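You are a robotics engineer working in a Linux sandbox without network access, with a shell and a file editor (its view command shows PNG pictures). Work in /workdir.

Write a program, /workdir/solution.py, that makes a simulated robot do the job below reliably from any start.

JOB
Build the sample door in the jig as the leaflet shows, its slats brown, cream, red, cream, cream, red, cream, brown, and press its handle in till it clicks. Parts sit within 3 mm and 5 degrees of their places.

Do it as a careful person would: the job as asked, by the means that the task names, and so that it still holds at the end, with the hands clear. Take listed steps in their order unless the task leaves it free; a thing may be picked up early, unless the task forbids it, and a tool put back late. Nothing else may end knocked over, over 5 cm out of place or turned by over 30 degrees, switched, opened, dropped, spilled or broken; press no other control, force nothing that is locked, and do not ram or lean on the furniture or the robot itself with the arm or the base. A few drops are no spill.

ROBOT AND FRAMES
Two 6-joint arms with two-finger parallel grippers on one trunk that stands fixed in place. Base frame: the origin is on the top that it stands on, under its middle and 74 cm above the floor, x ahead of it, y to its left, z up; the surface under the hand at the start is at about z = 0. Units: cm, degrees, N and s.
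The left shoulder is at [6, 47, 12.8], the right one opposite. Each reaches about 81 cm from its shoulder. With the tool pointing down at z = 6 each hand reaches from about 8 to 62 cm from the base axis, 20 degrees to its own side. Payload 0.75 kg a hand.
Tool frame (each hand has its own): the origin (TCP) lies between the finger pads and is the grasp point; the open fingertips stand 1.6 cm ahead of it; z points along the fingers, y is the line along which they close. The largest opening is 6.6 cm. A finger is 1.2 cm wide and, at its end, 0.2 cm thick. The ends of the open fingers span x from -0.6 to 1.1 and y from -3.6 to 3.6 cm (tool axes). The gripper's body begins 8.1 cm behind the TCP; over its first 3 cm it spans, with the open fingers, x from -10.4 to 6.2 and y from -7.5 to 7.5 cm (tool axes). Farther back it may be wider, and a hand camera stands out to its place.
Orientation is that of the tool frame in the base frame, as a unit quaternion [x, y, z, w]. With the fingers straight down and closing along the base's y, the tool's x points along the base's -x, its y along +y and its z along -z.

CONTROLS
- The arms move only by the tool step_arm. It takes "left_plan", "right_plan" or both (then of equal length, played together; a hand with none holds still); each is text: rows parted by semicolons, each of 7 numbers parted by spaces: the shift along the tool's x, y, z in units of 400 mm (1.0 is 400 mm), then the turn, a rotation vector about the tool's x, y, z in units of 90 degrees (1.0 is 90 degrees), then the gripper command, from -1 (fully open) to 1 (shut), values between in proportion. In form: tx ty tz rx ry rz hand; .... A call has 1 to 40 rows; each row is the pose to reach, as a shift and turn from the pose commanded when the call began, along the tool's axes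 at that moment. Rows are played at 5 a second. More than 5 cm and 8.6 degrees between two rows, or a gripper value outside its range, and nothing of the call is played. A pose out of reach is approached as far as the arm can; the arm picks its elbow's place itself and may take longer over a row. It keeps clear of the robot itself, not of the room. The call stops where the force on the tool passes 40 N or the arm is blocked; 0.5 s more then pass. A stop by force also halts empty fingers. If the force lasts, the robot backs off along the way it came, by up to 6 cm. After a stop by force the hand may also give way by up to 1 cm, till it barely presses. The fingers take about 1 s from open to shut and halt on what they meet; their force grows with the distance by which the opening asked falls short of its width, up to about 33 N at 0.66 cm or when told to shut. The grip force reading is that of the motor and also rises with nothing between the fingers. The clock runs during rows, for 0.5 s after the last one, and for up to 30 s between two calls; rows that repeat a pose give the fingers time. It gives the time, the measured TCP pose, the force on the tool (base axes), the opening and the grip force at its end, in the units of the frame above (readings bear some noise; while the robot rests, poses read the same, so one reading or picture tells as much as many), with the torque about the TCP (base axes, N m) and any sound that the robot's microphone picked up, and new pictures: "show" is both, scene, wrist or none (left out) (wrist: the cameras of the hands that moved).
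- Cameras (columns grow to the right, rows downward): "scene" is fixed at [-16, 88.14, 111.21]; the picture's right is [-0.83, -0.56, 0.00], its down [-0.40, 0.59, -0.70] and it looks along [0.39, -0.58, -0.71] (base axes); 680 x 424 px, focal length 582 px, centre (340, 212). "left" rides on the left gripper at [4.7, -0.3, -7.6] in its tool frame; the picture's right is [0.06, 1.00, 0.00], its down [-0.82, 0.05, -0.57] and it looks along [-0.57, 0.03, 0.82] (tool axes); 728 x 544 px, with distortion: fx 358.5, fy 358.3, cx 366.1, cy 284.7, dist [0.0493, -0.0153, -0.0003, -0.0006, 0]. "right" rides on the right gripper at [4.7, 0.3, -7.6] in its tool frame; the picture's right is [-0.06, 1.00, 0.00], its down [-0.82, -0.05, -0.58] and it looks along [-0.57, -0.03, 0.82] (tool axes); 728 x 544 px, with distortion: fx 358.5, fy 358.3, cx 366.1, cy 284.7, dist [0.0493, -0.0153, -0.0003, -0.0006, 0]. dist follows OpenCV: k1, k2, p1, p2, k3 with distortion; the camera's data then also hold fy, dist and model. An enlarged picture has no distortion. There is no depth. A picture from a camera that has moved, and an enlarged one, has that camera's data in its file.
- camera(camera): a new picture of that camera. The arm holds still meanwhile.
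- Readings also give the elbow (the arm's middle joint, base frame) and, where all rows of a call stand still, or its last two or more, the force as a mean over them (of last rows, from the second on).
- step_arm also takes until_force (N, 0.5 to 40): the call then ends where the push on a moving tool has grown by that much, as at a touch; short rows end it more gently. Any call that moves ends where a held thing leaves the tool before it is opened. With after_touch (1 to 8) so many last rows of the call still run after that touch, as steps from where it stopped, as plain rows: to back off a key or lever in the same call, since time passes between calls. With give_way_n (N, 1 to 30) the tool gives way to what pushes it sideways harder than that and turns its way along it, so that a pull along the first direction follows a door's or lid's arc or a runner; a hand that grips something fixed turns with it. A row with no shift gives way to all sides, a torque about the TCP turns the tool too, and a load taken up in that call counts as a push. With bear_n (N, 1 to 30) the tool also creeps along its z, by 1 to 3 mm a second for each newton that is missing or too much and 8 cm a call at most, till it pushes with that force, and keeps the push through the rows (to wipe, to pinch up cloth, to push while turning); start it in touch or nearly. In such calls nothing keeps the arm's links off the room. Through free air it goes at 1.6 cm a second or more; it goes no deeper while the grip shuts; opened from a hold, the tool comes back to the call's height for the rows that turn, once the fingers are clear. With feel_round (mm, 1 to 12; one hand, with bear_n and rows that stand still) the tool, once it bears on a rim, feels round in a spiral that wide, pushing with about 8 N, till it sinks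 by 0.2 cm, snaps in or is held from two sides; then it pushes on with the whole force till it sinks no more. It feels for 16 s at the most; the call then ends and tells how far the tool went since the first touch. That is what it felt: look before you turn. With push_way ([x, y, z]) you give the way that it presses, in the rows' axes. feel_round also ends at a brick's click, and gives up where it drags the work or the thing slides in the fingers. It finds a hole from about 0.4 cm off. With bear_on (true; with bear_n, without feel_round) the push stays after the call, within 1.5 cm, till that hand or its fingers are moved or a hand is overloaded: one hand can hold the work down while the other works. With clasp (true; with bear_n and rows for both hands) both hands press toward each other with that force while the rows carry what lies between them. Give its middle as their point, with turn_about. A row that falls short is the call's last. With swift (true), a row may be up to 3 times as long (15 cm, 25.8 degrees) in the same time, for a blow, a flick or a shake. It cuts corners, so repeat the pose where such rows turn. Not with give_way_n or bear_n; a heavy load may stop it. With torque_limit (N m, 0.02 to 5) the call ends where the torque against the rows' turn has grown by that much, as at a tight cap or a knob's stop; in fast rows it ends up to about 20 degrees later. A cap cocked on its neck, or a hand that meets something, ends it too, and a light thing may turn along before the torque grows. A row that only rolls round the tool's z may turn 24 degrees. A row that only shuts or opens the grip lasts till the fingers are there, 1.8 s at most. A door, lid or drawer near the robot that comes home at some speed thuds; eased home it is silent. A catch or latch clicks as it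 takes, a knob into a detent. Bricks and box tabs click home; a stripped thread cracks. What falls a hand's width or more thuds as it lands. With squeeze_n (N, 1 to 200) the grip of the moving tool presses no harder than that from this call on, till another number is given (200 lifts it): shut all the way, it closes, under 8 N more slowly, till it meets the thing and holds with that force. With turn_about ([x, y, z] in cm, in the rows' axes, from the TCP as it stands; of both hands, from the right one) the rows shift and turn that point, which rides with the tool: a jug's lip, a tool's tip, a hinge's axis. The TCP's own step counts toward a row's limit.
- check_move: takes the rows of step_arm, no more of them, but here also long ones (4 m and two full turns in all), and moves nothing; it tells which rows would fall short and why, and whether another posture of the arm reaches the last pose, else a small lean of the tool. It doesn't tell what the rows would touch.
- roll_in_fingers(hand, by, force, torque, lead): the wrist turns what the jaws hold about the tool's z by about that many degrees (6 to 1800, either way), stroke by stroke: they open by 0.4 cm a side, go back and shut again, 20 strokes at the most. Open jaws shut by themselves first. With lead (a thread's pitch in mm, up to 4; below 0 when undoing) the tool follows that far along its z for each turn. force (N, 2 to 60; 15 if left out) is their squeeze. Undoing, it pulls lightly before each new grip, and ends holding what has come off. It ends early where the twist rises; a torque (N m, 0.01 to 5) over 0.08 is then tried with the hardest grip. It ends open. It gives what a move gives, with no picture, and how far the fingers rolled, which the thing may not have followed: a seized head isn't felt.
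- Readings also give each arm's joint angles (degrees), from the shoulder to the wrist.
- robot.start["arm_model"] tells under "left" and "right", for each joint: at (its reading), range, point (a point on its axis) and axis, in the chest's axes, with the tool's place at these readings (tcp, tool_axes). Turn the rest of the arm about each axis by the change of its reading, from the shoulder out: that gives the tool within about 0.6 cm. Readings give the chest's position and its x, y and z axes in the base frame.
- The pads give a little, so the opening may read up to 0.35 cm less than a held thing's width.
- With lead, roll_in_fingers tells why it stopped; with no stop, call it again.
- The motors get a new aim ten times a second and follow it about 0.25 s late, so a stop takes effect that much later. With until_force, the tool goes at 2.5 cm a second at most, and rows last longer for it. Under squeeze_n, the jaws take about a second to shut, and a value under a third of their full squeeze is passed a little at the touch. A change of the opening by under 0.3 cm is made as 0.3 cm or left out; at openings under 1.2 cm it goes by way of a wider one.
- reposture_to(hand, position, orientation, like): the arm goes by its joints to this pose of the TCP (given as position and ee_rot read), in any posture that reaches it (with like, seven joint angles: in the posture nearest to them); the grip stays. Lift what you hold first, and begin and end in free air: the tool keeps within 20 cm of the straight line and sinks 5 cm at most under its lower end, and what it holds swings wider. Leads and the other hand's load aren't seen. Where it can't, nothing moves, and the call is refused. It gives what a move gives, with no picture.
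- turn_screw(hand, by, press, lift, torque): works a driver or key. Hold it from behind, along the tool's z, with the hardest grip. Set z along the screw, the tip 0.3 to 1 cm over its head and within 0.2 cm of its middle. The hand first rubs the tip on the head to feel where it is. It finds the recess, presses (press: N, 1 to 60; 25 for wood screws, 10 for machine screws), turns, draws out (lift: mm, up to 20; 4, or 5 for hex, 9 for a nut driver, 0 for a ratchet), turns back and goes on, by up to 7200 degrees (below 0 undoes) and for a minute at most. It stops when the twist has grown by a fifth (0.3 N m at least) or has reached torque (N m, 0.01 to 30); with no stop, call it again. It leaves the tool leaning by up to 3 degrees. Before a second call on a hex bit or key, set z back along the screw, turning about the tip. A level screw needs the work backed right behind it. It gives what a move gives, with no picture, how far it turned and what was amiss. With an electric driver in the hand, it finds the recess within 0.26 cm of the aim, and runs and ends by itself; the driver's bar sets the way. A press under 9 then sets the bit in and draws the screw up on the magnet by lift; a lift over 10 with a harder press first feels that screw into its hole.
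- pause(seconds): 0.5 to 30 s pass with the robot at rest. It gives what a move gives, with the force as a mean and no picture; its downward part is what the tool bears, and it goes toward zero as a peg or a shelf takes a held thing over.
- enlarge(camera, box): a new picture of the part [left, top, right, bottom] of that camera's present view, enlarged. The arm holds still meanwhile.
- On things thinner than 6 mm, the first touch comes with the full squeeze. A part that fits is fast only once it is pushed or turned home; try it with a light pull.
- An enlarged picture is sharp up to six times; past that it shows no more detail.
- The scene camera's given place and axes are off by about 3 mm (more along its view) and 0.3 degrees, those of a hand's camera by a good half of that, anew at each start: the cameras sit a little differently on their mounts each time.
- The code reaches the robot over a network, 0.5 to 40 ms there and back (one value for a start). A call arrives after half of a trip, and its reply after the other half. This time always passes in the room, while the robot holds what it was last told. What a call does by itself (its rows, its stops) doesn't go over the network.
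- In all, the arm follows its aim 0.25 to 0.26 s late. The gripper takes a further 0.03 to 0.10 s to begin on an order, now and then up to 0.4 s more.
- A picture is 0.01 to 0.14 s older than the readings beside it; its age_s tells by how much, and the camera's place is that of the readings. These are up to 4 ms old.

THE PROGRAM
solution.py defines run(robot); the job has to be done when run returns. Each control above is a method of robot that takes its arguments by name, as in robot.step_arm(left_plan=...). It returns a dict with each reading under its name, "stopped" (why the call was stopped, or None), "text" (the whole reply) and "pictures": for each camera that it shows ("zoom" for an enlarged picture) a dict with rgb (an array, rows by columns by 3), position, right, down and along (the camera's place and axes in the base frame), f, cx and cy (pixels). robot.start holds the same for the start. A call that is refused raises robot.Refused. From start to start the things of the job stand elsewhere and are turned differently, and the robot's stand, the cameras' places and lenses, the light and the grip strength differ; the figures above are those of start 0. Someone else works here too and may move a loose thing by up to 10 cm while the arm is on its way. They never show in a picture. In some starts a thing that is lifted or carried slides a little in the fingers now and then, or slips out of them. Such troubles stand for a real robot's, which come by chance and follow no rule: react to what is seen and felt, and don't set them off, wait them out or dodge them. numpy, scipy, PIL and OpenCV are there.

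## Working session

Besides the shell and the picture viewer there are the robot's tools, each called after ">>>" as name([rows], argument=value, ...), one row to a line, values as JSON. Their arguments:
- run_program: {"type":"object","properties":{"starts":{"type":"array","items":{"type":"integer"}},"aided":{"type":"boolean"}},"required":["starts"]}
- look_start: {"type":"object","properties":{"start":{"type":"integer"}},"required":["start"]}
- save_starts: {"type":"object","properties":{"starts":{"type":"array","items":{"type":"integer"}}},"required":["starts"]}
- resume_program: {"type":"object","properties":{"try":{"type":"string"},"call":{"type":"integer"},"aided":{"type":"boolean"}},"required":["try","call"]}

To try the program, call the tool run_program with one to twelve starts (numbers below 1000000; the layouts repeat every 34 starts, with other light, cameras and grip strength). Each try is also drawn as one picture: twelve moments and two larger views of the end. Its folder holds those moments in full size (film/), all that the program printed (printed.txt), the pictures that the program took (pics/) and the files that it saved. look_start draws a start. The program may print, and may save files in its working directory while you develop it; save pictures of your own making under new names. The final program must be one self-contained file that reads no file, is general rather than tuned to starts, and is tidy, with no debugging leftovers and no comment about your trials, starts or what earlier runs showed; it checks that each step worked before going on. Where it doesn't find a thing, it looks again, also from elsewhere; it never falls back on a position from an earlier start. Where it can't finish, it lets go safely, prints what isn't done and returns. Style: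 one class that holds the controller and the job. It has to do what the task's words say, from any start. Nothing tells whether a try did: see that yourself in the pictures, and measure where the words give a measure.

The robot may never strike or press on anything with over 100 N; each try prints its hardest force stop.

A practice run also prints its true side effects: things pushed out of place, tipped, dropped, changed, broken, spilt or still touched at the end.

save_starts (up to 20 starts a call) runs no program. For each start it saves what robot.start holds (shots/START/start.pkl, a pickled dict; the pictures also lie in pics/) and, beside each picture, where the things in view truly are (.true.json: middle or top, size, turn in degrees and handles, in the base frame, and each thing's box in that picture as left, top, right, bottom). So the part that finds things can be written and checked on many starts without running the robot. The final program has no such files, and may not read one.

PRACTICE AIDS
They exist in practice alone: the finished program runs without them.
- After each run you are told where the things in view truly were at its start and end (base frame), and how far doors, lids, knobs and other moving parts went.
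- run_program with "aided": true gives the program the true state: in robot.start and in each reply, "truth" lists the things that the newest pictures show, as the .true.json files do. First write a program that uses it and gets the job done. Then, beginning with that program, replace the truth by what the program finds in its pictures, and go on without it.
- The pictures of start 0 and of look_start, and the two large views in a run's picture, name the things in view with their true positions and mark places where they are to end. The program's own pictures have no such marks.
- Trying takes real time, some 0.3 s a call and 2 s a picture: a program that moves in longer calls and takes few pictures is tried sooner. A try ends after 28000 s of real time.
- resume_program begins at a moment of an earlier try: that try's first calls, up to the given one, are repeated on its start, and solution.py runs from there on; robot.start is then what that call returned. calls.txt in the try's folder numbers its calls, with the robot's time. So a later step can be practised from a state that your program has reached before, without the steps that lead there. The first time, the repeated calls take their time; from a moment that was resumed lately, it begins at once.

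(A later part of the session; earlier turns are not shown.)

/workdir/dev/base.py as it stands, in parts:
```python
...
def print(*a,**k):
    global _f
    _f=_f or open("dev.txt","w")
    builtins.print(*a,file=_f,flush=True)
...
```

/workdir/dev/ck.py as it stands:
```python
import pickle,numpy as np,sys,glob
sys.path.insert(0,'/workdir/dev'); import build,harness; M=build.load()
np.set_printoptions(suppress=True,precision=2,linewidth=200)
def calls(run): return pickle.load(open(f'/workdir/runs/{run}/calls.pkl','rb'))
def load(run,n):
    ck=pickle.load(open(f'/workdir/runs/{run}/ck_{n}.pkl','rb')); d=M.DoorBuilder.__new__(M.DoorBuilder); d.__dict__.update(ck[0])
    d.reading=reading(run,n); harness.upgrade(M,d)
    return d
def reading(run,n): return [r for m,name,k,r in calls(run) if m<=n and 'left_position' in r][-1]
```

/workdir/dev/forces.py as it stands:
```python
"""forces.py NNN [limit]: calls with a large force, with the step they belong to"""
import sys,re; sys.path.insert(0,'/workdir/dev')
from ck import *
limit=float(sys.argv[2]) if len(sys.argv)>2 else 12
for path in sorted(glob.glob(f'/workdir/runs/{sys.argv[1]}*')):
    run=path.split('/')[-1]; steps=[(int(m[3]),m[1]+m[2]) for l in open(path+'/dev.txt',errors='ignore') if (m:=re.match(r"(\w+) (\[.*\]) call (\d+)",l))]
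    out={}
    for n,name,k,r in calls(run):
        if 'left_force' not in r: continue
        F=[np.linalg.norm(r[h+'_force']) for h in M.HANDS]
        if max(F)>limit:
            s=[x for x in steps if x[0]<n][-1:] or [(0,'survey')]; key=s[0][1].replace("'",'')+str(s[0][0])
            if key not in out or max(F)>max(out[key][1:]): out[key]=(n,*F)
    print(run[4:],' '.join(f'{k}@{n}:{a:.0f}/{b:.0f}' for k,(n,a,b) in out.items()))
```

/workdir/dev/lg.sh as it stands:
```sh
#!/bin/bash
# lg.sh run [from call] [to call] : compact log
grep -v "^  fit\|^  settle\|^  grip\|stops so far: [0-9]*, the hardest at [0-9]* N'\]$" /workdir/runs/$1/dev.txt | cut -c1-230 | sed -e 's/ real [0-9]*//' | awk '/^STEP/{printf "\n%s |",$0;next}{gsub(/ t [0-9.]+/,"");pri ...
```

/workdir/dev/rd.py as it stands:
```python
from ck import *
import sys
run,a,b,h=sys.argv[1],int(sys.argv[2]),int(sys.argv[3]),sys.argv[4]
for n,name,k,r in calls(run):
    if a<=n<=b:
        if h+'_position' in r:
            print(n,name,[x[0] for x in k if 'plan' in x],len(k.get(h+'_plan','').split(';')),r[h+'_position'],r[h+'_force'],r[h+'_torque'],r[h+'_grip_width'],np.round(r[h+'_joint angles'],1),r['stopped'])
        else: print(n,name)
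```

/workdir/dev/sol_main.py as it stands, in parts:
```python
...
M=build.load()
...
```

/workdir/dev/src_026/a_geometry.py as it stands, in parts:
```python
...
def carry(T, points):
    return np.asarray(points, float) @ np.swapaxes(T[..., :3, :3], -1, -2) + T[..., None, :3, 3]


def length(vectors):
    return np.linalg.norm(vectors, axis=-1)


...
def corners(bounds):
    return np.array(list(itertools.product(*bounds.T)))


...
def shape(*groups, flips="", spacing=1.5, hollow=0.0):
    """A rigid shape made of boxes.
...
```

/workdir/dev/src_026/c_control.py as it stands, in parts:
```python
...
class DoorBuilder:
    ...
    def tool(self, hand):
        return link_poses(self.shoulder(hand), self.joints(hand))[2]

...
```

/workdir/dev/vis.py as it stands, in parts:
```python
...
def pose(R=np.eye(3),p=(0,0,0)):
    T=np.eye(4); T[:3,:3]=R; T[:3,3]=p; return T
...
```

>>> run_program(starts=[53,54,55,56,58,59,60,61,62,63,75,80])

```text
start 53: the program ran to its end; ended at 1092 s after 705 calls; force stops 0; side effects: none; picture: runs/026_start53/film.png
truly, at the start (base frame, cm): grooved oak stile middle [44.9, -27.8, 1.0], turned -105.0 degrees; grooved oak stile middle [48.9, -41.8, 1.0], turned -85.0 degrees; plain oak rail middle [25.3, 11.7, 1.5], turned 10.0 degrees; walnut slat middle [38.1, 28.4, 0.8], turned -84.0 degrees; maple slat middle [24.6, 30.1, 0.8], turned -89.0 degrees; cherry slat middle [48.4, 18.9, 0.8], turned 94.0 degrees; maple slat middle [9.8, 14.0, 0.8], turned -89.0 degrees; plain oak rail middle [17.9, -27.3, 1.5], turned 52.0 degrees; maple slat middle [53.2, 33.3, 0.8], turned -96.0 degrees; cherry slat middle [27.9, 33.9, 0.8], turned -91.0 degrees; maple slat middle [32.8, 26.5, 0.8], turned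 -89.0 degrees; walnut slat middle [44.3, 30.8, 0.8], turned -92.0 degrees; slotted oak rail middle [56.0, 0.5, 1.5], turned -88.0 degrees; brass carrying handle middle [15.6, -2.1, 0.7], turned -58.0 degrees; leaflet middle [67.4, 33.0, 13.3], turned -90.0 degrees
truly, at the end (base frame, cm): grooved oak stile middle [41.0, -9.1, 12.8], turned -90.0 degrees; grooved oak stile middle [41.0, 9.2, 12.8], turned 90.0 degrees; plain oak rail middle [41.0, 0.0, 4.5], turned 90.0 degrees; walnut slat middle [41.0, 0.0, 6.8], turned -90.0 degrees; maple slat middle [41.0, 0.0, 19.3], turned 90.0 degrees; cherry slat middle [41.0, 0.0, 10.0], turned -90.0 degrees; maple slat middle [41.0, 0.0, 8.4], turned 90.0 degrees; plain oak rail middle [41.0, 0.0, 13.9], turned 90.0 degrees; maple slat middle [41.0, 0.0, 11.6], turned -90.0 degrees; cherry slat middle [41.0, 0.0, 17.7], turned 90.0 degrees; maple slat middle [41.0, -0.1, 16.2], turned 90.0 degrees; walnut slat middle [41.0, 0.0, 20.9], turned -90.0 degrees; slotted oak rail middle [41.0, 0.2, 23.2], turned 90.0 degrees; brass carrying handle middle [41.0, 0.2, 25.9], turned 90.0 degrees; leaflet middle [67.4, 33.0, 13.3], turned -90.0 degrees
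Part 1: the stile isn't where it was.
The door is built and its handle has clicked in.
The tops of the stiles are within 1.3 mm of their places.

start 54: the program ran to its end; ended at 1150 s after 744 calls; force stops 0; side effects: none; picture: runs/026_start54/film.png
truly, at the start (base frame, cm): grooved oak stile middle [34.5, -38.1, 1.0], turned -81.0 degrees; grooved oak stile middle [42.8, -48.1, 1.0], turned -92.0 degrees; plain oak rail middle [18.7, -21.7, 1.5], turned 104.0 degrees; walnut slat middle [49.0, 31.1, 0.8], turned -82.0 degrees; maple slat middle [38.7, 8.2, 0.8], turned 13.0 degrees; cherry slat middle [63.5, -1.2, 0.8], turned 3.0 degrees; maple slat middle [35.6, 23.1, 0.8], turned -87.0 degrees; plain oak rail middle [34.7, -57.6, 1.5], turned 18.0 degrees; maple slat middle [54.2, 18.2, 0.8], turned -85.0 degrees; cherry slat middle [19.6, 18.4, 0.8], turned -82.0 degrees; maple slat middle [28.0, 21.2, 0.8], turned 79.0 degrees; walnut slat middle [40.0, 24.4, 0.8], turned -94.0 degrees; slotted oak rail middle [65.5, -12.8, 1.5], turned -102.0 degrees; brass carrying handle middle [26.7, -5.6, 0.7], turned 120.0 degrees
truly, at the end (base frame, cm): grooved oak stile middle [41.0, -0.9, 12.8], turned 90.0 degrees; grooved oak stile middle [41.0, -19.1, 12.8], turned -90.0 degrees; plain oak rail middle [41.0, -10.0, 13.9], turned -90.0 degrees; walnut slat middle [41.0, -10.0, 20.9], turned 90.0 degrees; maple slat middle [41.0, -10.0, 8.4], turned 90.0 degrees; cherry slat middle [41.0, -10.0, 10.0], turned 90.0 degrees; maple slat middle [41.0, -10.0, 19.3], turned 90.0 degrees; plain oak rail middle [41.0, -10.0, 4.5], turned -90.0 degrees; maple slat middle [41.0, -10.0, 11.6], turned 90.0 degrees; cherry slat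 middle [41.0, -10.0, 17.7], turned -90.0 degrees; maple slat middle [41.0, -10.0, 16.2], turned 90.0 degrees; walnut slat middle [41.0, -10.0, 6.8], turned -90.0 degrees; slotted oak rail middle [41.0, -10.1, 23.2], turned 90.0 degrees; brass carrying handle middle [41.0, -10.1, 25.9], turned 89.0 degrees
The door is built and its handle has clicked in.
The tops of the stiles are within 1.5 mm of their places.

start 55: the program ran to its end; ended at 1221 s after 845 calls; force stops 0; side effects: none; picture: runs/026_start55/film.png
truly, at the start (base frame, cm): grooved oak stile middle [41.8, -35.5, 1.0], turned -83.0 degrees; grooved oak stile middle [39.9, -46.3, 1.0], turned -98.0 degrees; plain oak rail middle [27.9, -7.5, 1.5], turned 108.0 degrees; walnut slat middle [45.9, 21.8, 0.8], turned -86.0 degrees; maple slat middle [13.4, 27.2, 0.8], turned 59.0 degrees; cherry slat middle [33.3, 14.7, 0.8], turned 179.0 degrees; maple slat middle [16.1, 9.4, 0.8], turned -93.0 degrees; plain oak rail middle [43.6, -26.8, 1.5], turned 8.0 degrees; maple slat middle [57.2, -6.8, 0.8], turned -170.0 degrees; cherry slat middle [27.6, 37.0, 0.8], turned -85.0 degrees; maple slat middle [33.5, 27.4, 0.8], turned -83.0 degrees; walnut slat middle [39.1, 25.7, 0.8], turned -94.0 degrees; slotted oak rail middle [15.4, -13.7, 1.5], turned -79.0 degrees; brass carrying handle middle [18.1, -37.1, 0.7], turned 85.0 degrees; leaflet middle [61.7, 28.7, 13.3], turned -84.0 degrees
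truly, at the end (base frame, cm): grooved oak stile middle [41.0, -14.1, 12.8], turned -90.0 degrees; grooved oak stile middle [41.0, 4.1, 12.8], turned 90.0 degrees; plain oak rail middle [41.0, -5.0, 13.9], turned 90.0 degrees; walnut slat middle [41.0, -5.0, 20.9], turned 90.0 degrees; maple slat middle [41.0, -5.0, 11.6], turned 90.0 degrees; cherry slat middle [41.0, -5.0, 10.0], turned -90.0 degrees; maple slat middle [41.0, -5.0, 8.4], turned -90.0 degrees; plain oak rail middle [41.0, -5.0, 4.5], turned -90.0 degrees; maple slat middle [41.0, -5.0, 19.3], turned 90.0 degrees; cherry slat middle [41.0, -5.0, 17.7], turned -90.0 degrees; maple slat middle [41.0, -5.0, 16.2], turned 90.0 degrees; walnut slat middle [41.0, -5.0, 6.8], turned -90.0 degrees; slotted oak rail middle [41.0, -5.0, 23.2], turned -90.0 degrees; brass carrying handle middle [41.0, -5.0, 25.9], turned 90.0 degrees; leaflet middle [61.7, 28.7, 13.3], turned -84.0 degrees
Part 8: the rail doesn't go in.
Part 10: the left arm was stopped on its way.
Part 13: the right arm was stopped on its way.
Part 13: the slotted rail isn't where it was.
Part 13: the slotted rail isn't where it was.
Part 13: the slotted rail isn't where it was.
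The door is built and its handle has clicked in.
The tops of the stiles are within 1.6 mm of their places.

start 56: the program ran to its end; ended at 1063 s after 732 calls; force stops 0; side effects: none; picture: runs/026_start56/film.png
truly, at the start (base frame, cm): grooved oak stile middle [42.5, -33.0, 1.0], turned -72.0 degrees; grooved oak stile middle [40.3, -50.7, 1.0], turned -88.0 degrees; plain oak rail middle [41.6, 8.7, 1.5], turned -4.0 degrees; walnut slat middle [46.3, 22.0, 0.8], turned -83.0 degrees; maple slat middle [38.3, 26.3, 0.8], turned -83.0 degrees; cherry slat middle [50.8, 21.0, 0.8], turned -90.0 degrees; maple slat middle [12.1, 22.7, 0.8], turned -98.0 degrees; plain oak rail middle [10.9, -24.8, 1.5], turned -114.0 degrees; maple slat middle [54.6, 22.9, 0.8], turned -92.0 degrees; cherry slat middle [19.7, 27.0, 0.8], turned 102.0 degrees; maple slat middle [22.9, -3.2, 0.8], turned -28.0 degrees; walnut slat middle [25.7, 14.5, 0.8], turned 178.0 degrees; slotted oak rail middle [26.0, -15.7, 1.5], turned -24.0 degrees; brass carrying handle middle [53.4, -20.1, 0.7], turned -99.0 degrees; leaflet middle [67.2, 22.6, 13.3], turned -89.0 degrees
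truly, at the end (base frame, cm): grooved oak stile middle [41.0, -19.0, 12.8], turned -90.0 degrees; grooved oak stile middle [41.0, -0.9, 12.8], turned 90.0 degrees; plain oak rail middle [41.0, -10.0, 4.5], turned -90.0 degrees; walnut slat middle [41.0, -10.0, 20.9], turned -90.0 degrees; maple slat middle [41.0, -10.0, 8.4], turned -90.0 degrees; cherry slat middle [41.0, -10.0, 10.0], turned 90.0 degrees; maple slat middle [41.0, -10.0, 11.6], turned -90.0 degrees; plain oak rail middle [41.0, -10.0, 13.9], turned 90.0 degrees; maple slat middle [41.0, -10.0, 19.3], turned -90.0 degrees; cherry slat middle [41.0, -10.0, 17.7], turned -90.0 degrees; maple slat middle [41.0, -10.0, 16.2], turned -90.0 degrees; walnut slat middle [41.0, -10.0, 6.8], turned 90.0 degrees; slotted oak rail middle [41.0, -10.0, 23.2], turned 90.0 degrees; brass carrying handle middle [41.0, -10.0, 25.9], turned 90.0 degrees
Part 2: the stile isn't where it was.
Part 2: the right arm was stopped on its way.
The door is built and its handle has clicked in.
The tops of the stiles are within 1.2 mm of their places.

start 58: the program ran to its end; ended at 1093 s after 770 calls; force stops 0; side effects: none; picture: runs/026_start58/film.png
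truly, at the start (base frame, cm): grooved oak stile middle [52.8, -22.8, 1.0], turned -70.0 degrees; grooved oak stile middle [51.5, -37.0, 1.0], turned -65.0 degrees; plain oak rail middle [31.2, 15.7, 1.5], turned -79.0 degrees; walnut slat middle [46.7, 29.5, 0.8], turned -90.0 degrees; maple slat middle [26.0, 35.4, 0.8], turned -88.0 degrees; cherry slat middle [60.5, 1.4, 0.8], turned -10.0 degrees; maple slat middle [40.1, 31.7, 0.8], turned -82.0 degrees; plain oak rail middle [62.8, -8.9, 1.5], turned 165.0 degrees; maple slat middle [52.2, 27.4, 0.8], turned 100.0 degrees; cherry slat middle [30.9, 37.1, 0.8], turned -91.0 degrees; maple slat middle [19.3, 10.5, 0.8], turned -61.0 degrees; walnut slat middle [13.6, 31.2, 0.8], turned -95.0 degrees; slotted oak rail middle [32.0, -7.8, 1.5], turned 81.0 degrees; brass carrying handle middle [28.2, -33.4, 0.7], turned 120.0 degrees; leaflet middle [67.4, 33.0, 13.3], turned -90.0 degrees
truly, at the end (base frame, cm): grooved oak stile middle [41.0, -9.1, 12.8], turned -90.0 degrees; grooved oak stile middle [41.0, 9.1, 12.8], turned 90.0 degrees; plain oak rail middle [41.0, 0.0, 4.5], turned -90.0 degrees; walnut slat middle [41.0, 0.0, 6.8], turned 90.0 degrees; maple slat middle [41.0, 0.0, 8.4], turned -90.0 degrees; cherry slat middle [41.0, 0.0, 17.7], turned 90.0 degrees; maple slat middle [41.0, 0.0, 11.6], turned -90.0 degrees; plain oak rail middle [41.0, 0.0, 13.9], turned -90.0 degrees; maple slat middle [41.0, 0.0, 16.2], turned -90.0 degrees; cherry slat middle [41.0, 0.0, 10.0], turned -90.0 degrees; maple slat middle [41.0, 0.0, 19.3], turned -90.0 degrees; walnut slat middle [41.0, 0.0, 20.9], turned -90.0 degrees; slotted oak rail middle [41.0, 0.1, 23.2], turned 90.0 degrees; brass carrying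 handle middle [41.0, 0.1, 25.9], turned 90.0 degrees
The door is built and its handle has clicked in.
The tops of the stiles are within 0.7 mm of their places.

start 59: the program ran to its end; ended at 1063 s after 717 calls; force stops 0; side effects: none; picture: runs/026_start59/film.png
truly, at the start (base frame, cm): grooved oak stile middle [36.9, -27.1, 1.0], turned -92.0 degrees; grooved oak stile middle [46.8, -37.8, 1.0], turned -92.0 degrees; plain oak rail middle [17.9, -9.5, 1.5], turned 99.0 degrees; walnut slat middle [29.3, 12.1, 0.8], turned 95.0 degrees; maple slat middle [8.9, 23.5, 0.8], turned -59.0 degrees; cherry slat middle [50.9, 24.9, 0.8], turned -91.0 degrees; maple slat middle [44.2, 42.0, 0.8], turned -85.0 degrees; plain oak rail middle [42.0, -45.4, 1.5], turned 17.0 degrees; maple slat middle [54.8, 35.0, 0.8], turned -93.0 degrees; cherry slat middle [21.3, 36.5, 0.8], turned -117.0 degrees; maple slat middle [34.2, 31.6, 0.8], turned -64.0 degrees; walnut slat middle [47.8, 16.9, 0.8], turned 92.0 degrees; slotted oak rail middle [56.9, -2.7, 1.5], turned 81.0 degrees; brass carrying handle middle [33.3, -18.7, 0.7], turned -103.0 degrees; leaflet middle [67.4, 33.0, 13.3], turned -90.0 degrees
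truly, at the end (base frame, cm): grooved oak stile middle [41.0, 9.1, 12.8], turned 90.0 degrees; grooved oak stile middle [41.0, -9.1, 12.8], turned -90.0 degrees; plain oak rail middle [41.0, 0.0, 4.5], turned 90.0 degrees; walnut slat middle [41.0, 0.0, 6.8], turned 90.0 degrees; maple slat middle [41.0, 0.0, 19.3], turned 90.0 degrees; cherry slat middle [41.0, 0.0, 10.0], turned 90.0 degrees; maple slat middle [41.0, 0.0, 11.6], turned -90.0 degrees; plain oak rail middle [41.0, 0.0, 13.9], turned 90.0 degrees; maple slat middle [41.0, 0.0, 16.2], turned -90.0 degrees; cherry slat middle [41.0, 0.0, 17.7], turned 90.0 degrees; maple slat middle [41.0, 0.0, 8.4], turned 90.0 degrees; walnut slat middle [41.0, 0.0, 20.9], turned -90.0 degrees; slotted oak rail middle [41.0, 0.0, 23.2], turned -90.0 degrees; brass carrying handle middle [41.0, 0.0, 25.9], turned 91.0 degrees
The door is built and its handle has clicked in.
The tops of the stiles are within 1.1 mm of their places.

start 60: the program ran to its end; ended at 1139 s after 822 calls; force stops 0; side effects: none; picture: runs/026_start60/film.png
truly, at the start (base frame, cm): grooved oak stile middle [54.5, -18.3, 1.0], turned -81.0 degrees; grooved oak stile middle [48.3, -27.2, 1.0], turned -83.0 degrees; plain oak rail middle [15.3, -9.0, 1.5], turned 137.0 degrees; walnut slat middle [45.8, 35.8, 0.8], turned 82.0 degrees; maple slat middle [24.3, 30.8, 0.8], turned -92.0 degrees; cherry slat middle [52.0, 22.6, 0.8], turned -90.0 degrees; maple slat middle [38.6, 31.8, 0.8], turned -91.0 degrees; plain oak rail middle [8.7, -27.5, 1.5], turned 140.0 degrees; maple slat middle [55.4, 34.2, 0.8], turned -90.0 degrees; cherry slat middle [11.7, 10.7, 0.8], turned -129.0 degrees; maple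 slat middle [35.6, 19.7, 0.8], turned -169.0 degrees; walnut slat middle [32.6, 38.0, 0.8], turned -70.0 degrees; slotted oak rail middle [62.3, -1.9, 1.5], turned 25.0 degrees; brass carrying handle middle [29.3, 1.2, 0.7], turned -67.0 degrees
truly, at the end (base frame, cm): grooved oak stile middle [41.0, -9.1, 12.8], turned -90.0 degrees; grooved oak stile middle [41.0, 9.1, 12.8], turned 90.0 degrees; plain oak rail middle [41.0, 0.0, 4.5], turned 90.0 degrees; walnut slat middle [41.0, 0.0, 6.8], turned 90.0 degrees; maple slat middle [41.0, 0.0, 8.4], turned 90.0 degrees; cherry slat middle [41.0, 0.0, 10.0], turned -90.0 degrees; maple slat middle [41.0, 0.0, 11.6], turned 90.0 degrees; plain oak rail middle [41.0, 0.0, 13.9], turned 90.0 degrees; maple slat middle [41.0, 0.0, 19.3], turned -90.0 degrees; cherry slat middle [41.0, 0.0, 17.7], turned -90.0 degrees; maple slat middle [41.0, 0.0, 16.2], turned 90.0 degrees; walnut slat middle [41.0, -0.1, 20.9], turned 90.0 degrees; slotted oak rail middle [41.0, 0.0, 23.2], turned 90.0 degrees; brass carrying handle middle [41.0, 0.0, 25.9], turned 90.0 degrees; leaflet middle [67.5, 33.2, 13.3], turned -90.0 degrees
Part 2: the stile has slipped out of the right hand.
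Part 4: the slat has slipped out of the left hand.
Part 13: the right arm was stopped on its way.
Part 14: the right arm was stopped on its way.
The door is built and its handle has clicked in.
The tops of the stiles are within 0.8 mm of their places.

start 61: the program ran to its end; ended at 1085 s after 752 calls; force stops 0; side effects: none; picture: runs/026_start61/film.png
truly, at the start (base frame, cm): grooved oak stile middle [43.5, -22.9, 1.0], turned -84.0 degrees; grooved oak stile middle [49.6, -39.0, 1.0], turned -89.0 degrees; plain oak rail middle [13.4, 12.3, 1.5], turned 138.0 degrees; walnut slat middle [47.1, 37.1, 0.8], turned -85.0 degrees; maple slat middle [16.7, 33.7, 0.8], turned 15.0 degrees; cherry slat middle [51.5, 25.7, 0.8], turned 87.0 degrees; maple slat middle [38.9, 30.1, 0.8], turned 85.0 degrees; plain oak rail middle [13.0, -9.9, 1.5], turned -54.0 degrees; maple slat middle [55.1, 31.0, 0.8], turned -90.0 degrees; cherry slat middle [24.1, 21.1, 0.8], turned 87.0 degrees; maple slat middle [31.9, 26.5, 0.8], turned -69.0 degrees; walnut slat middle [58.4, 1.0, 0.8], turned -167.0 degrees; slotted oak rail middle [15.4, -34.3, 1.5], turned 148.0 degrees; brass carrying handle middle [31.3, 1.6, 0.7], turned -127.0 degrees; leaflet middle [67.4, 33.0, 13.3], turned -90.0 degrees
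truly, at the end (base frame, cm): grooved oak stile middle [41.0, 9.1, 12.8], turned 90.0 degrees; grooved oak stile middle [41.0, -9.1, 12.8], turned -90.0 degrees; plain oak rail middle [41.0, 0.0, 4.5], turned -90.0 degrees; walnut slat middle [41.0, 0.0, 20.9], turned 90.0 degrees; maple slat middle [41.0, 0.0, 11.6], turned -90.0 degrees; cherry slat middle [41.0, 0.0, 17.7], turned -90.0 degrees; maple slat middle [41.0, 0.0, 16.2], turned 90.0 degrees; plain oak rail middle [41.0, 0.0, 13.9], turned 90.0 degrees; maple slat middle [41.0, 0.0, 19.3], turned 90.0 degrees; cherry slat middle [41.0, 0.0, 10.0], turned 90.0 degrees; maple slat middle [41.0, 0.0, 8.4], turned 90.0 degrees; walnut slat middle [41.0, 0.0, 6.8], turned -90.0 degrees; slotted oak rail middle [41.0, 0.0, 23.2], turned -90.0 degrees; brass carrying handle middle [41.0, 0.0, 25.9], turned 90.0 degrees
Part 5: the slat isn't where it was.
Part 11: the fingers have no room at the slat.
The door is built and its handle has clicked in.
The tops of the stiles are within 1.4 mm of their places.

start 62: the program ran to its end; ended at 1010 s after 665 calls; force stops 0; side effects: none; picture: runs/026_start62/film.png
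truly, at the start (base frame, cm): grooved oak stile middle [47.8, -21.8, 1.0], turned -97.0 degrees; grooved oak stile middle [45.4, -39.6, 1.0], turned -86.0 degrees; plain oak rail middle [23.8, 4.8, 1.5], turned 179.0 degrees; walnut slat middle [27.1, 12.0, 0.8], turned 18.0 degrees; maple slat middle [8.3, 24.7, 0.8], turned -124.0 degrees; cherry slat middle [51.9, 32.5, 0.8], turned -70.0 degrees; maple slat middle [38.1, 29.7, 0.8], turned -96.0 degrees; plain oak rail middle [20.6, -32.9, 1.5], turned -44.0 degrees; maple slat middle [51.9, 13.1, 0.8], turned 78.0 degrees; cherry slat middle [24.1, 19.0, 0.8], turned 172.0 degrees; maple slat middle [29.7, 32.2, 0.8], turned -108.0 degrees; walnut slat middle [45.1, 32.3, 0.8], turned -97.0 degrees; slotted oak rail middle [45.9, -48.7, 1.5], turned -174.0 degrees; brass carrying handle middle [28.2, -2.5, 0.7], turned -38.0 degrees; leaflet middle [67.6, 33.3, 13.3], turned -90.0 degrees
truly, at the end (base frame, cm): grooved oak stile middle [41.0, -9.1, 12.8], turned -90.0 degrees; grooved oak stile middle [41.0, 9.1, 12.8], turned 90.0 degrees; plain oak rail middle [41.0, 0.0, 13.9], turned -90.0 degrees; walnut slat middle [41.0, 0.0, 20.9], turned 90.0 degrees; maple slat middle [41.0, 0.0, 16.2], turned 90.0 degrees; cherry slat middle [41.0, 0.0, 10.0], turned -90.0 degrees; maple slat middle [41.0, 0.0, 8.4], turned -90.0 degrees; plain oak rail middle [41.0, 0.0, 4.5], turned 90.0 degrees; maple slat middle [41.0, 0.0, 11.6], turned 90.0 degrees; cherry slat middle [41.0, 0.0, 17.7], turned 90.0 degrees; maple slat middle [41.0, 0.0, 19.3], turned 90.0 degrees; walnut slat middle [41.0, 0.0, 6.8], turned 90.0 degrees; slotted oak rail middle [41.0, 0.1, 23.2], turned -90.0 degrees; brass carrying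 handle middle [41.0, 0.1, 25.9], turned 90.0 degrees
The door is built and its handle has clicked in.
Squaring the door: the door isn't made out in its jig.
The tops of the stiles are within 1.4 mm of their places.

start 63: the program ran to its end; ended at 1200 s after 798 calls; force stops 0; side effects: none; picture: runs/026_start63/film.png
truly, at the start (base frame, cm): grooved oak stile middle [43.9, -32.8, 1.0], turned -110.0 degrees; grooved oak stile middle [49.3, -46.7, 1.0], turned -96.0 degrees; plain oak rail middle [16.9, -16.9, 1.5], turned -127.0 degrees; walnut slat middle [46.3, 11.7, 0.8], turned -19.0 degrees; maple slat middle [32.6, 35.4, 0.8], turned 77.0 degrees; cherry slat middle [47.6, 31.9, 0.8], turned -106.0 degrees; maple slat middle [25.7, 7.0, 0.8], turned -70.0 degrees; plain oak rail middle [27.9, -44.1, 1.5], turned 83.0 degrees; maple slat middle [58.5, -1.8, 0.8], turned 32.0 degrees; cherry slat middle [11.9, 4.9, 0.8], turned 79.0 degrees; maple slat middle [31.7, 3.1, 0.8], turned 89.0 degrees; walnut slat middle [42.2, 26.0, 0.8], turned -90.0 degrees; slotted oak rail middle [56.9, -11.3, 1.5], turned -176.0 degrees; brass carrying handle middle [51.1, -19.6, 0.7], turned 79.0 degrees; leaflet middle [67.3, 28.7, 13.3], turned -91.0 degrees
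truly, at the end (base frame, cm): grooved oak stile middle [41.0, -14.1, 12.8], turned -90.0 degrees; grooved oak stile middle [41.0, 4.1, 12.8], turned 90.0 degrees; plain oak rail middle [41.0, -5.0, 13.9], turned 90.0 degrees; walnut slat middle [41.0, -5.0, 20.9], turned -90.0 degrees; maple slat middle [41.0, -5.0, 8.4], turned -90.0 degrees; cherry slat middle [41.0, -5.0, 10.0], turned 90.0 degrees; maple slat middle [41.0, -5.0, 16.2], turned 90.0 degrees; plain oak rail middle [41.0, -5.0, 4.5], turned -90.0 degrees; maple slat middle [41.0, -5.0, 11.6], turned 90.0 degrees; cherry slat middle [41.0, -5.0, 17.7], turned -90.0 degrees; maple slat middle [41.0, -5.0, 19.3], turned 90.0 degrees; walnut slat middle [41.0, -5.0, 6.8], turned -90.0 degrees; slotted oak rail middle [41.0, -4.9, 23.2], turned 90.0 degrees; brass carrying handle middle [41.0, -4.9, 25.9], turned 89.0 degrees
Part 1: the right arm can't follow this line.
Part 2: the stile has slipped out of the right hand.
Part 6: the slat has slipped out of the left hand.
Part 7: the slat isn't where it was.
The door is built and its handle has clicked in.
The tops of the stiles are within 1.0 mm of their places.

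start 75: the program ran to its end; ended at 1197 s after 809 calls; force stops 0; side effects: none; picture: runs/026_start75/film.png
truly, at the start (base frame, cm): grooved oak stile middle [47.4, -35.7, 1.0], turned -86.0 degrees; grooved oak stile middle [44.0, -51.4, 1.0], turned -58.0 degrees; plain oak rail middle [11.9, -13.9, 1.5], turned 144.0 degrees; walnut slat middle [46.6, 22.4, 0.8], turned -90.0 degrees; maple slat middle [17.7, 5.9, 0.8], turned 129.0 degrees; cherry slat middle [52.2, 26.2, 0.8], turned 75.0 degrees; maple slat middle [35.7, 16.1, 0.8], turned -97.0 degrees; plain oak rail middle [8.4, -32.6, 1.5], turned 154.0 degrees; maple slat middle [53.9, -16.4, 0.8], turned 126.0 degrees; cherry slat middle [41.0, 22.2, 0.8], turned 89.0 degrees; maple slat middle [28.1, 5.2, 0.8], turned 88.0 degrees; walnut slat middle [24.9, 24.9, 0.8], turned 50.0 degrees; slotted oak rail middle [59.3, -26.3, 1.5], turned 1.0 degrees; brass carrying handle middle [21.5, -48.8, 0.7], turned -19.0 degrees; leaflet middle [67.4, 23.0, 13.3], turned -90.0 degrees
truly, at the end (base frame, cm): grooved oak stile middle [41.0, -0.9, 12.8], turned 90.0 degrees; grooved oak stile middle [41.0, -19.1, 12.8], turned -90.0 degrees; plain oak rail middle [41.0, -9.9, 13.9], turned 90.0 degrees; walnut slat middle [41.0, -9.9, 20.9], turned 90.0 degrees; maple slat middle [41.0, -9.9, 19.3], turned -90.0 degrees; cherry slat middle [41.0, -10.0, 10.0], turned 90.0 degrees; maple slat middle [41.0, -9.9, 16.2], turned -90.0 degrees; plain oak rail middle [41.0, -10.0, 4.5], turned 90.0 degrees; maple slat middle [41.0, -10.0, 8.4], turned 90.0 degrees; cherry slat middle [41.0, -9.9, 17.7], turned -90.0 degrees; maple slat middle [41.0, -9.9, 11.6], turned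 -90.0 degrees; walnut slat middle [41.0, -10.0, 6.8], turned -90.0 degrees; slotted oak rail middle [41.0, -10.0, 23.2], turned 90.0 degrees; brass carrying handle middle [41.0, -10.0, 25.9], turned 90.0 degrees
Part 1: the right arm was stopped on its way.
Part 3: the left hand doesn't get to the rail.
Part 10: the slat isn't where it was.
Part 10: the slat isn't where it was.
The door is built and its handle has clicked in.
The tops of the stiles are within 1.3 mm of their places.

start 80: the program ran to its end; ended at 1056 s after 724 calls; force stops 0; side effects: none; picture: runs/026_start80/film.png
truly, at the start (base frame, cm): grooved oak stile middle [45.3, -39.7, 1.0], turned -83.0 degrees; grooved oak stile middle [35.5, -47.1, 1.0], turned -91.0 degrees; plain oak rail middle [13.1, -8.3, 1.5], turned 26.0 degrees; walnut slat middle [35.1, 18.0, 0.8], turned -101.0 degrees; maple slat middle [8.7, 6.0, 0.8], turned -100.0 degrees; cherry slat middle [47.3, -13.4, 0.8], turned -71.0 degrees; maple slat middle [14.4, 34.4, 0.8], turned -162.0 degrees; plain oak rail middle [30.0, -52.7, 1.5], turned 0.0 degrees; maple slat middle [44.4, 23.4, 0.8], turned -84.0 degrees; cherry slat middle [17.9, 18.6, 0.8], turned 67.0 degrees; maple slat middle [39.9, 27.7, 0.8], turned 92.0 degrees; walnut slat middle [27.2, 21.9, 0.8], turned 107.0 degrees; slotted oak rail middle [6.0, -28.4, 1.5], turned -85.0 degrees; brass carrying handle middle [41.5, -30.4, 0.7], turned 32.0 degrees; leaflet middle [57.4, 21.1, 13.3], turned -90.0 degrees
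truly, at the end (base frame, cm): grooved oak stile middle [31.0, -0.9, 12.8], turned 90.0 degrees; grooved oak stile middle [31.0, -19.1, 12.8], turned -90.0 degrees; plain oak rail middle [31.0, -10.0, 13.9], turned 90.0 degrees; walnut slat middle [31.0, -10.0, 20.9], turned -90.0 degrees; maple slat middle [31.0, -10.0, 16.2], turned -90.0 degrees; cherry slat middle [31.0, -10.0, 17.7], turned -90.0 degrees; maple slat middle [31.0, -10.0, 19.3], turned -90.0 degrees; plain oak rail middle [31.0, -10.0, 4.5], turned -90.0 degrees; maple slat middle [31.0, -10.0, 8.4], turned 90.0 degrees; cherry slat middle [31.0, -10.1, 10.0], turned 90.0 degrees; maple slat middle [31.0, -10.0, 11.6], turned 90.0 degrees; walnut slat middle [31.0, -10.0, 6.8], turned -90.0 degrees; slotted oak rail middle [31.0, -10.1, 23.2], turned -90.0 degrees; brass carrying handle middle [31.0, -10.1, 25.9], turned 90.0 degrees; leaflet middle [57.4, 21.1, 13.3], turned -90.0 degrees
Part 10: the slat isn't where it was.
The door is built and its handle has clicked in.
The tops of the stiles are within 1.3 mm of their places.
```

```bash
cd /workdir; for s in 53 54 55 56 58 59 60 61 62 63 75 80; do echo "== $s"; dev/lg.sh 026_start$s | grep "SURVEY\|STOP\|PRINT Part\|PRINT Squ\|put_down\|press \['[^h]" | sed -e "s/; the commanded pose is now the measured one.\{0,120\}; PRINT/; PRINT/" -e 's/ t [0-9.]* |/ |/' -e 's/   trace press[^;]*;//g' | cut -c1-330; done; python dev/forces.py 026 15
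```

```text
== 53
 SURVEY 137.8 [41.33  0.17] offset [0.21 0.15] worst 0.5 minrank 1.12 MISSED stile oak [ 44.9 -27.7] ['leaflet', 'stand'];
STEP 0 None call 80 | pick ['stile'] call 80; PRINT Part 1: the stile isn't where it was.;
== 54
 step_aside ['right'] call 5; step_aside ['left'] call 17; SURVEY 136.1 [40.93 -9.62] offset [-0.13  0.39] worst 1.7 minrank 0.80 WRONG rail oak as slotted rail oak [ 18.7 -21.7] r0.80; EXTRA slat red [54.11 61.48] r0.89; EXTRA slat red [28.72 55.01] r0.89 ['leaflet', 'stand'];
STEP 0 right call 91 | put_down ['right'] call 92;
== 55
 SURVEY 100.0 [41.33 -4.59] offset [0.32 0.29] worst 0.3 minrank 0.94  ['leaflet', 'stand'];
STEP 0 right call 68 | put_down ['right'] call 69;
STEP 7 left call 390 | watch ['rail'] call 391; PRINT Part 8: the rail doesn't go in.;
STEP 9 left call 546 | hand_over ['left'] call 547; step_aside ['right'] call 547;   STOP left call 549 [-60. -15. 114. -66.  61. 124.] [10.  8. 29.] stopped in row 15 (left hand): the held thing left the tool; PRINT Part 10: the left arm was stopped on its way.;
STEP 12 right call 693 | hand_over ['right'] call 694;   STOP right call 695 [ 61.   8.  81. -16.  81.  12.] [ 31. -11.  24.] stopped in row 9 (right hand): the held thing left the tool; PRINT Part 13: the right arm was stopped on its way.;
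STEP 12 None call 701 | pick ['slotted rail'] call 701; PRINT Part 13: the slotted rail isn't where it was.;
STEP 12 None call 715 | pick ['slotted rail'] call 715; PRINT Part 13: the slotted rail isn't where it was.;
STEP 12 None call 722 | pick ['slotted rail'] call 722; PRINT Part 13: the slotted rail isn't where it was.;
== 56
 step_aside ['right'] call 3; SURVEY 96.2 [41.25 -9.88] offset [ 0.17 -0.  ] worst 0.5 minrank 0.95 FLIP stile; EXTRA slat red [34.24 54.97] r0.90 ['leaflet', 'stand'];
STEP 1 None call 87 | pick ['stile'] call 87; PRINT Part 2: the stile isn't where it was.;
STEP 1 right call 105 | watch ['stile'] call 106;   STOP right call 108 [ 14.  10.  99. -23.  70.   5.] [ 48. -44.  13.] stopped in row 5 (right hand): the held thing left the tool; PRINT Part 2: the right arm was stopped on its way.;
== 58
 SURVEY 77.0 [41.2   0.01] offset [0.23 0.01] worst 0.3 minrank 1.08 MISSED handle brass [  37. -103.] ['leaflet', 'stand'];
STEP 0 right call 60 | put_down ['right'] call 61;
STEP 0 left call 75 | put_down ['left'] call 76;
== 59
 SURVEY 84.6 [40.9  0.1] offset [-0.24  0.12] worst 0.3 minrank 1.00 FLIP stile ['leaflet', 'stand'];
== 60
 step_aside ['left'] call 24; SURVEY 80.0 [40.58  0.07] offset [-0.37  0.01] worst 0.2 minrank 0.93 FLIP stile; FLIP stile ['leaflet', 'stand'];
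STEP 0 right call 56 | put_down ['right'] call 57;
STEP 1 right call 107 | watch ['stile'] call 108;   STOP left call 109 [-16.  -4. 129. -88.  45. -95.] [39. 22. 17.] stopped in row 1 (right hand): the held thing left the tool; PRINT Part 2: the stile has slipped out of the right hand.;
STEP 3 None call 191 | pick ['slat'] call 191;   STOP left call 199 [-24.  -4. 122.  -1.  61.  50.] [34. 35.  9.] stopped in row 7 (left hand): the held thing left the tool; PRINT Part 4: the slat has slipped out of the left hand.;
STEP 12 right call 682 | hand_over ['right'] call 683;   STOP right call 684 [ 31.   5. 102.  -7.  76. -31.] [ 38. -31.  14.] stopped in row 5 (right hand): the held thing left the tool; PRINT Part 13: the right arm was stopped on its way.;
STEP 13 right call 724 | watch ['handle'] call 725;   STOP right call 727 [ 69.  24.  55.   2.  77. 143.] [25.  5. 25.] stopped in row 6 (right hand): the held thing left the tool; PRINT Part 14: the right arm was stopped on its way.;
== 61
 step_aside ['right'] call 29; SURVEY 101.2 [40.78  0.11] offset [-0.25  0.04] worst 0.7 minrank 1.02  ['leaflet', 'stand'];
STEP 0 right call 64 | put_down ['right'] call 65;
STEP 0 right call 81 | put_down ['right'] call 82;
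STEP 4 None call 235 | pick ['slat'] call 235; PRINT Part 5: the slat isn't where it was.;
STEP 10 None call 555 | pick ['slat'] call 555; PRINT Part 11: the fingers have no room at the slat.;
== 62
 step_aside ['left'] call 16; SURVEY 73.6 [41.32 -0.16] offset [ 0.23 -0.09] worst 0.5 minrank 0.84  ['leaflet', 'stand'];
STEP 14 None call 617 | confirm [] call 617;   heights [0.04 0.06]; press ['handle'] call 618;   heights [-0.1  -0.01];   note ['heard: snap'];   heights [-0.03  0.  ]; PRINT The door is built and its handle has clicked in.; square [] call 633; step_aside ['left'] call 635;   trace leans [ 0.05 -0.18  0.02 -0.24]; straighten [] 
== 63
 step_aside ['left'] call 26; SURVEY 80.4 [41.65 -5.18] offset [ 0.61 -0.15] worst 2.7 minrank 0.96 FLIP stile ['leaflet', 'stand'];
STEP 0 right call 56 | put_down ['right'] call 57; PRINT Part 1: the right arm can't follow this line.;
STEP 0 right call 74 | put_down ['right'] call 75;
STEP 1 None call 114 | pick ['stile'] call 114;   STOP right call 122 [ 22.  13. 103.   1.  64.  42.] [ 43. -33.   8.] stopped in row 7 (right hand): the held thing left the tool; PRINT Part 2: the stile has slipped out of the right hand.;
STEP 5 None call 303 | pick ['slat'] call 303;   STOP left call 316 [-13.  22.  87.   2.  74. -91.] [50. 37.  8.] stopped in row 7 (left hand): the held thing left the tool; PRINT Part 6: the slat has slipped out of the left hand.;
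STEP 6 None call 370 | pick ['slat'] call 370; step_aside ['right'] call 370; PRINT Part 7: the slat isn't where it was.;
== 75
 SURVEY 82.4 [40.48 -9.65] offset [-0.45  0.31] worst 0.6 minrank 0.99 MISSED slat red [41.  22.2]; EXTRA slat red [52.68 64.31] r0.82; EXTRA slat red [51.09 63.76] r0.90 ['leaflet', 'stand'];
STEP 0 right call 63 | put_down ['right'] call 64;   STOP right call 65 [ 62.  -5. 125.   8.  83. -17.] [ 13. -27.  10.] stopped in row 17 (right hand): the arm was blocked; PRINT Part 1: the right arm was stopped on its way.;
STEP 0 right call 67 | put_down ['right'] call 68;
STEP 2 right call 144 | hand_over ['right'] call 145; PRINT Part 3: the left hand doesn't get to the rail.;
STEP 9 None call 525 | pick ['slat'] call 525; PRINT Part 10: the slat isn't where it was.;
STEP 9 None call 528 | pick ['slat'] call 528; PRINT Part 10: the slat isn't where it was.;
== 80
 step_aside ['left'] call 16; SURVEY 79.8 [ 30.6  -10.06] offset [-0.49  0.01] worst 0.5 minrank 0.98  ['leaflet', 'stand'];
STEP 0 left call 57 | put_down ['left'] call 58;
STEP 9 None call 450 | pick ['slat'] call 450; PRINT Part 10: the slat isn't where it was.;
start53 press[handle]680@696:20/2
start54 press[handle]682@696:1/25
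start55 pick[slotted rail]701@704:1/19 pick[slotted rail]722@726:2/26
start56 press[handle]685@702:1/19
start58 pick[slat]237@245:18/2 press[handle]727@740:1/15
start59 press[handle]678@689:16/2
start60 watch[stile]76@93:0/15 press[handle]757@770:17/2
start61 press[handle]713@727:2/17
start62 press[handle]618@630:1/16
start63 pick[slat]379@389:2/17 press[handle]751@769:1/23
start75 pick[handle]746@751:4/19 press[handle]785@800:1/15
start80 press[handle]664@675:1/22
```

```bash
cd /workdir/dev; python rd.py 026_start75 53 72 right; python - <<'E'
from ck import *
for n in (53,63,67):
    try: d=load('026_start75',n)
    except Exception as e: print(n,e); continue
    print(n,[(p.kind,p.pose[:3,3].round(1).tolist(),round(np.degrees(np.arctan2(*p.pose[1::-1,0])))) for p in d.loose if p.pose[1,3]<0], [a.held and (a.held.kind,a.held.hold.spot,a.held.hold.lean) for a in d.arms.values()], d.fixtures['stand'].pose[:3,3])
print([r['text'] for n,name,k,r in calls('026_start75') if n==65])
E
./lg.sh 026_start75 | head -5 | cut -c1-200
```

```text
53 step_arm ['r'] 22 [-0.9, -25.42, 9.56] [-0.3, 0.3, 1.2] [-0.06, -0.02, -0.04] 6.61 [116.5   5.7   0.  117.8 -10.   92.4 -35.9] None
54 step_arm ['r'] 1 [-1.05, -25.5, 9.38] [-0.1, 0.1, 1.7] [-0.07, -0.03, -0.06] 6.61 [117.6   5.9   0.  118.1 -10.7  92.  -37.6] None
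55 enlarge
56 step_arm ['r'] 6 [1.58, -28.52, 4.14] [0.0, -0.4, 1.6] [-0.11, 0.01, -0.03] 3.01 [115.6   6.3   0.  130.3 -11.8  78.7 -36.6] None
57 step_arm ['r'] 1 [1.93, -28.46, 4.14] [-1.2, 1.8, 0.3] [-0.06, -0.02, -0.03] 3.01 [114.9   6.3   0.  130.4 -12.1  78.6 -37.1] None
58 enlarge
59 step_arm ['r'] 4 [3.0, -29.48, 1.97] [-1.0, 0.2, 1.0] [-0.06, -0.03, -0.05] 3.01 [113.9   7.7   0.  134.5 -13.3  72.8 -36.2] None
60 step_arm ['r'] 1 [2.89, -29.59, 2.0] [0.3, 2.0, -0.6] [0.08, 0.04, 0.04] 3.01 [114.4   7.8   0.  134.6 -13.2  73.1 -35.7] None
61 step_arm ['r'] 1 [2.87, -29.62, 2.01] [0.0, 1.6, -0.3] [0.01, 0.02, 0.02] 1.8 [114.4   7.7   0.  134.6 -13.1  73.1 -35.5] None
62 step_arm ['r'] 1 [2.88, -29.63, 2.01] [-1.2, 1.4, 0.2] [0.04, 0.06, 0.02] 1.8 [114.4   7.7   0.  134.6 -13.1  73.1 -35.5] None
63 step_arm ['r'] 7 [2.96, -29.83, 9.1] [-1.0, -0.8, -2.7] [0.09, 0.08, 0.01] 1.8 [114.4  -3.6   0.  130.5 -12.5  88.  -39.2] None
64 camera
65 step_arm ['r'] 23 [13.69, -26.45, 10.06] [7.2, 4.2, -2.5] [0.3, -0.15, 0.84] 2.79 [ 61.8  -4.7   0.  124.6   8.5  83.3 -17. ] stopped in row 17 (right hand): the arm was blocked; the commanded pose is now the measured one
66 step_arm ['r'] 1 [13.69, -26.46, 10.08] [7.8, 4.8, -2.8] [0.26, -0.15, 0.79] 2.72 [ 61.9  -4.8   0.  124.6   8.4  83.3 -17. ] None
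67 step_arm ['r'] 1 [13.69, -26.46, 10.08] [7.3, 4.2, -2.9] [0.23, -0.16, 0.74] 2.72 [ 61.9  -4.8   0.  124.6   8.4  83.3 -17. ] None
68 camera
69 reposture_to [] 1 [13.85, -26.54, 10.14] [3.8, 3.9, -2.3] [0.27, -0.16, 0.65] 2.47 [ 61.9  -4.8   0.  124.5   7.9  83.4 -20.1] None
70 step_arm ['r'] 16 [19.11, -30.95, 9.07] [-0.1, 1.3, 1.3] [-0.03, 0.05, -0.05] 1.82 [ 76.3  -8.6   0.  135.  -27.3  77.7 -40.1] None
71 camera
72 step_arm ['r'] 9 [19.9, -31.88, 1.89] [-1.0, 0.2, 3.0] [0.0, 0.1, -0.05] 1.82 [ 74.4   3.4   0.  140.7 -31.5  63.2 -32.5] None
53 [Errno 2] No such file or directory: '/workdir/runs/026_start75/ck_53.pkl'
63 [('stile', [44.1, -51.1, 1.0], -148), ('slat', [53.4, -15.7, 0.8], -53), ('rail', [11.2, -13.8, 1.5], 145), ('handle', [21.4, -48.6, 0.7], -19), ('slotted rail', [59.1, -25.5, 1.5], 2), ('stile', [47.3, -35.2, 0.9], -176)] [None, ('rail', 5, 35)] [ 26.58 -26.91  -0.  ]
67 [('stile', [44.1, -51.1, 1.0], -148), ('slat', [53.4, -15.7, 0.8], -53), ('rail', [11.2, -13.8, 1.5], 145), ('handle', [21.4, -48.6, 0.7], -19), ('slotted rail', [59.1, -25.5, 1.5], 2), ('stile', [47.3, -35.2, 0.9], -176)] [None, ('rail', 5, 35)] [ 26.58 -26.91  -0.  ]
["time_s: 101.7\nleft_position: [29.95, 31.24, 25.39]\nleft_ee_rot: [-0.293, 0.944, -0.062, -0.137]\nleft_force: [1.3, -0.4, 0.5]\nleft_torque: [0.02, 0.02, -0.02]\nleft_grip_width: 6.61\nleft_grip_force: 0.0\nleft_joint angles: [22.6, -9.8, 0.0, 97.8, 15.8, 99.4, 58.7]\nleft_elbow: [6.7, 46.69, 43.4]\nright_position: [13.69, -26.45, 10.06]\nright_ee_rot: [-0.602, 0.77, -0.011, -0.211]\nright_force: [7.2, 4.2, -2.5]\nright_torque: [0.3, -0.15, 0.84]\nright_grip_width: 2.79\nright_grip_force: 32.4\nright_joint angles: [61.8, -4.7, 0.0, 124.6, 8.5, 83.3, -17.0]\nright_elbow: [7.61, -43.89, 43.22]\nright joints allow a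 turn about the tool's z of: [180.0, -160.0]\nchest position: [-0.01, -0.0, 12.8]\nchest axes: [[1.0, 0.0, 0.0], [0.0, 1.0, 0.0], [0.0, 0.0, 1.0]]\nstops so far: 1\nstopped in row 17 (right hand): the arm was blocked; the commanded pose is now the measured one"]
 SURVEY 82.4 [40.48 -9.65] offset [-0.45  0.31] worst 0.6 minrank 0.99 MISSED slat red [41.  22.2]; EXTRA slat red [52.68 64.31] r0.82; EXTRA slat red [51.09 63.76] r0.90 ['leaflet', 'stand'];
STEP 0 None call 52 t 82.4 | pick ['rail'] call 52;
STEP 0 right call 63 t 97.7 | put_down ['right'] call 64;   STOP right call 65 [ 62.  -5. 125.   8.  83. -17.] [ 13. -27.  10.] stopped in row 17 (right hand): the arm was blocked; the commanded pose 
STEP 0 right call 67 t 103.2 | put_down ['right'] call 68;
STEP 0 None call 74 t 112.9 | inspect ['stile'] call 74;
```

```bash
cd /workdir/dev; cat show.py | head -40; python - <<'E'
from ck import *
d=load('026_start75',67); h='right'; p=d.arms[h].held
T=d.tool(h)@p.in_hand; print(M.carry(T,M.corners(p.shape.bounds))-(6,-47,0))
import json,cv2,glob
best=[]
for f in glob.glob('/workdir/runs/026_*/pics/*_[lr]*.json'):
    j=json.load(open(f)); pos=np.array(j['position']); al=np.array(j['along'])
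    for s in(1,-1):
        v=np.array([6,47*s,5])-pos; dist=M.length(v)
        if 25<dist<60: best.append((np.degrees(np.arccos(v@al/dist)),dist,f,pos))
for b in sorted(best,key=lambda b:b[0])[:8]: print(b)
E
```

```text
import numpy as np, cv2
def overlay(M,view,bodies,others=(),sc=1.,crop=None,size=None):
    f=M.freedom([view],view.pose,[1,0,0,0,0,0]); s=M.visible_sites(view,list(bodies),list(others),[f])
    im=np.ascontiguousarray(view.rgb[...,::-1]); o=np.zeros(2)
    if crop is not None and len(s.pixel):
        lo=np.maximum(s.pixel.min(0)-crop,0).astype(int); hi=np.minimum(s.pixel.max(0)+crop,view.size).astype(int); im=im[lo[1]:hi[1],lo[0]:hi[0]]; o=lo
    if size: sc=min(size[0]/im.shape[1],size[1]/im.shape[0])
    im=cv2.resize(im,None,fx=sc,fy=sc,interpolation=cv2.INTER_CUBIC if sc>1 else cv2.INTER_AREA)
    for p,a in zip(s.pixel,s.along):
        P=[tuple(np.round((((p+k*a*.6)-o+.5)*sc-.5)*16).astype(int).tolist()) for k in(-1,1)]
        cv2.line(im,P[0],P[1],(255,0,255),1,cv2.LINE_AA,4)
    return im
def label(im,t):
    cv2.putText(im,t,(3,13),0,.45,(0,0,0),3); cv2.putText(im,t,(3,13),0,.45,(0,255,255),1); return im
def grid(ims,cols):
    H=max(i.shape[0] for i in ims);W=max(i.shape[1] for i in ims); rows=(len(ims)+cols-1)//cols
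    M=np.zeros((rows*H,cols*W,3),np.uint8)
    for k,i in enumerate(ims): M[k//cols*H:k//cols*H+i.shape[0],k%cols*W:k%cols*W+i.shape[1]]=i
    return M
[[ 3.52  7.87  4.86]
 [ 4.03  7.    7.69]
 [ 1.74  8.33  5.32]
 [ 2.24  7.46  8.15]
 [ 8.48 23.14  8.68]
 [ 8.98 22.27 11.5 ]
 [ 6.7  23.6   9.13]
 [ 7.2  22.73 11.96]]
(np.float64(2.7728228149315743), np.float64(31.766460300134163), '/workdir/runs/026_start80/pics/660_left.json', array([  5.38, -15.8 ,  10.94]))
(np.float64(6.940744398539009), np.float64(51.169406875593154), '/workdir/runs/026_start62/pics/153_left.json', array([22.99, -6.6 , 31.41]))
(np.float64(10.351787992540443), np.float64(48.495238941570335), '/workdir/runs/026_start62/pics/156_left.json', array([24.51, -9.2 , 29.09]))
(np.float64(10.657041169325748), np.float64(32.39547190580807), '/workdir/runs/026_start54/pics/073_right.json', array([ 21.79, -38.16,  31.87]))
(np.float64(10.902450213259288), np.float64(26.101873495977255), '/workdir/runs/026_start56/pics/072_right.json', array([  2.27, -39.43,  29.7 ]))
(np.float64(11.07737234244003), np.float64(30.145679624118607), '/workdir/runs/026_start53/pics/093_left.json', array([ 7.5 , 33.84, 32.08]))
(np.float64(11.782590951590718), np.float64(47.46937855080893), '/workdir/runs/026_start54/pics/636_left.json', array([28.93, -6.73, 15.29]))
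(np.float64(11.798395620787373), np.float64(47.488514400852765), '/workdir/runs/026_start54/pics/633_left.json', array([28.93, -6.71, 15.3 ]))
```

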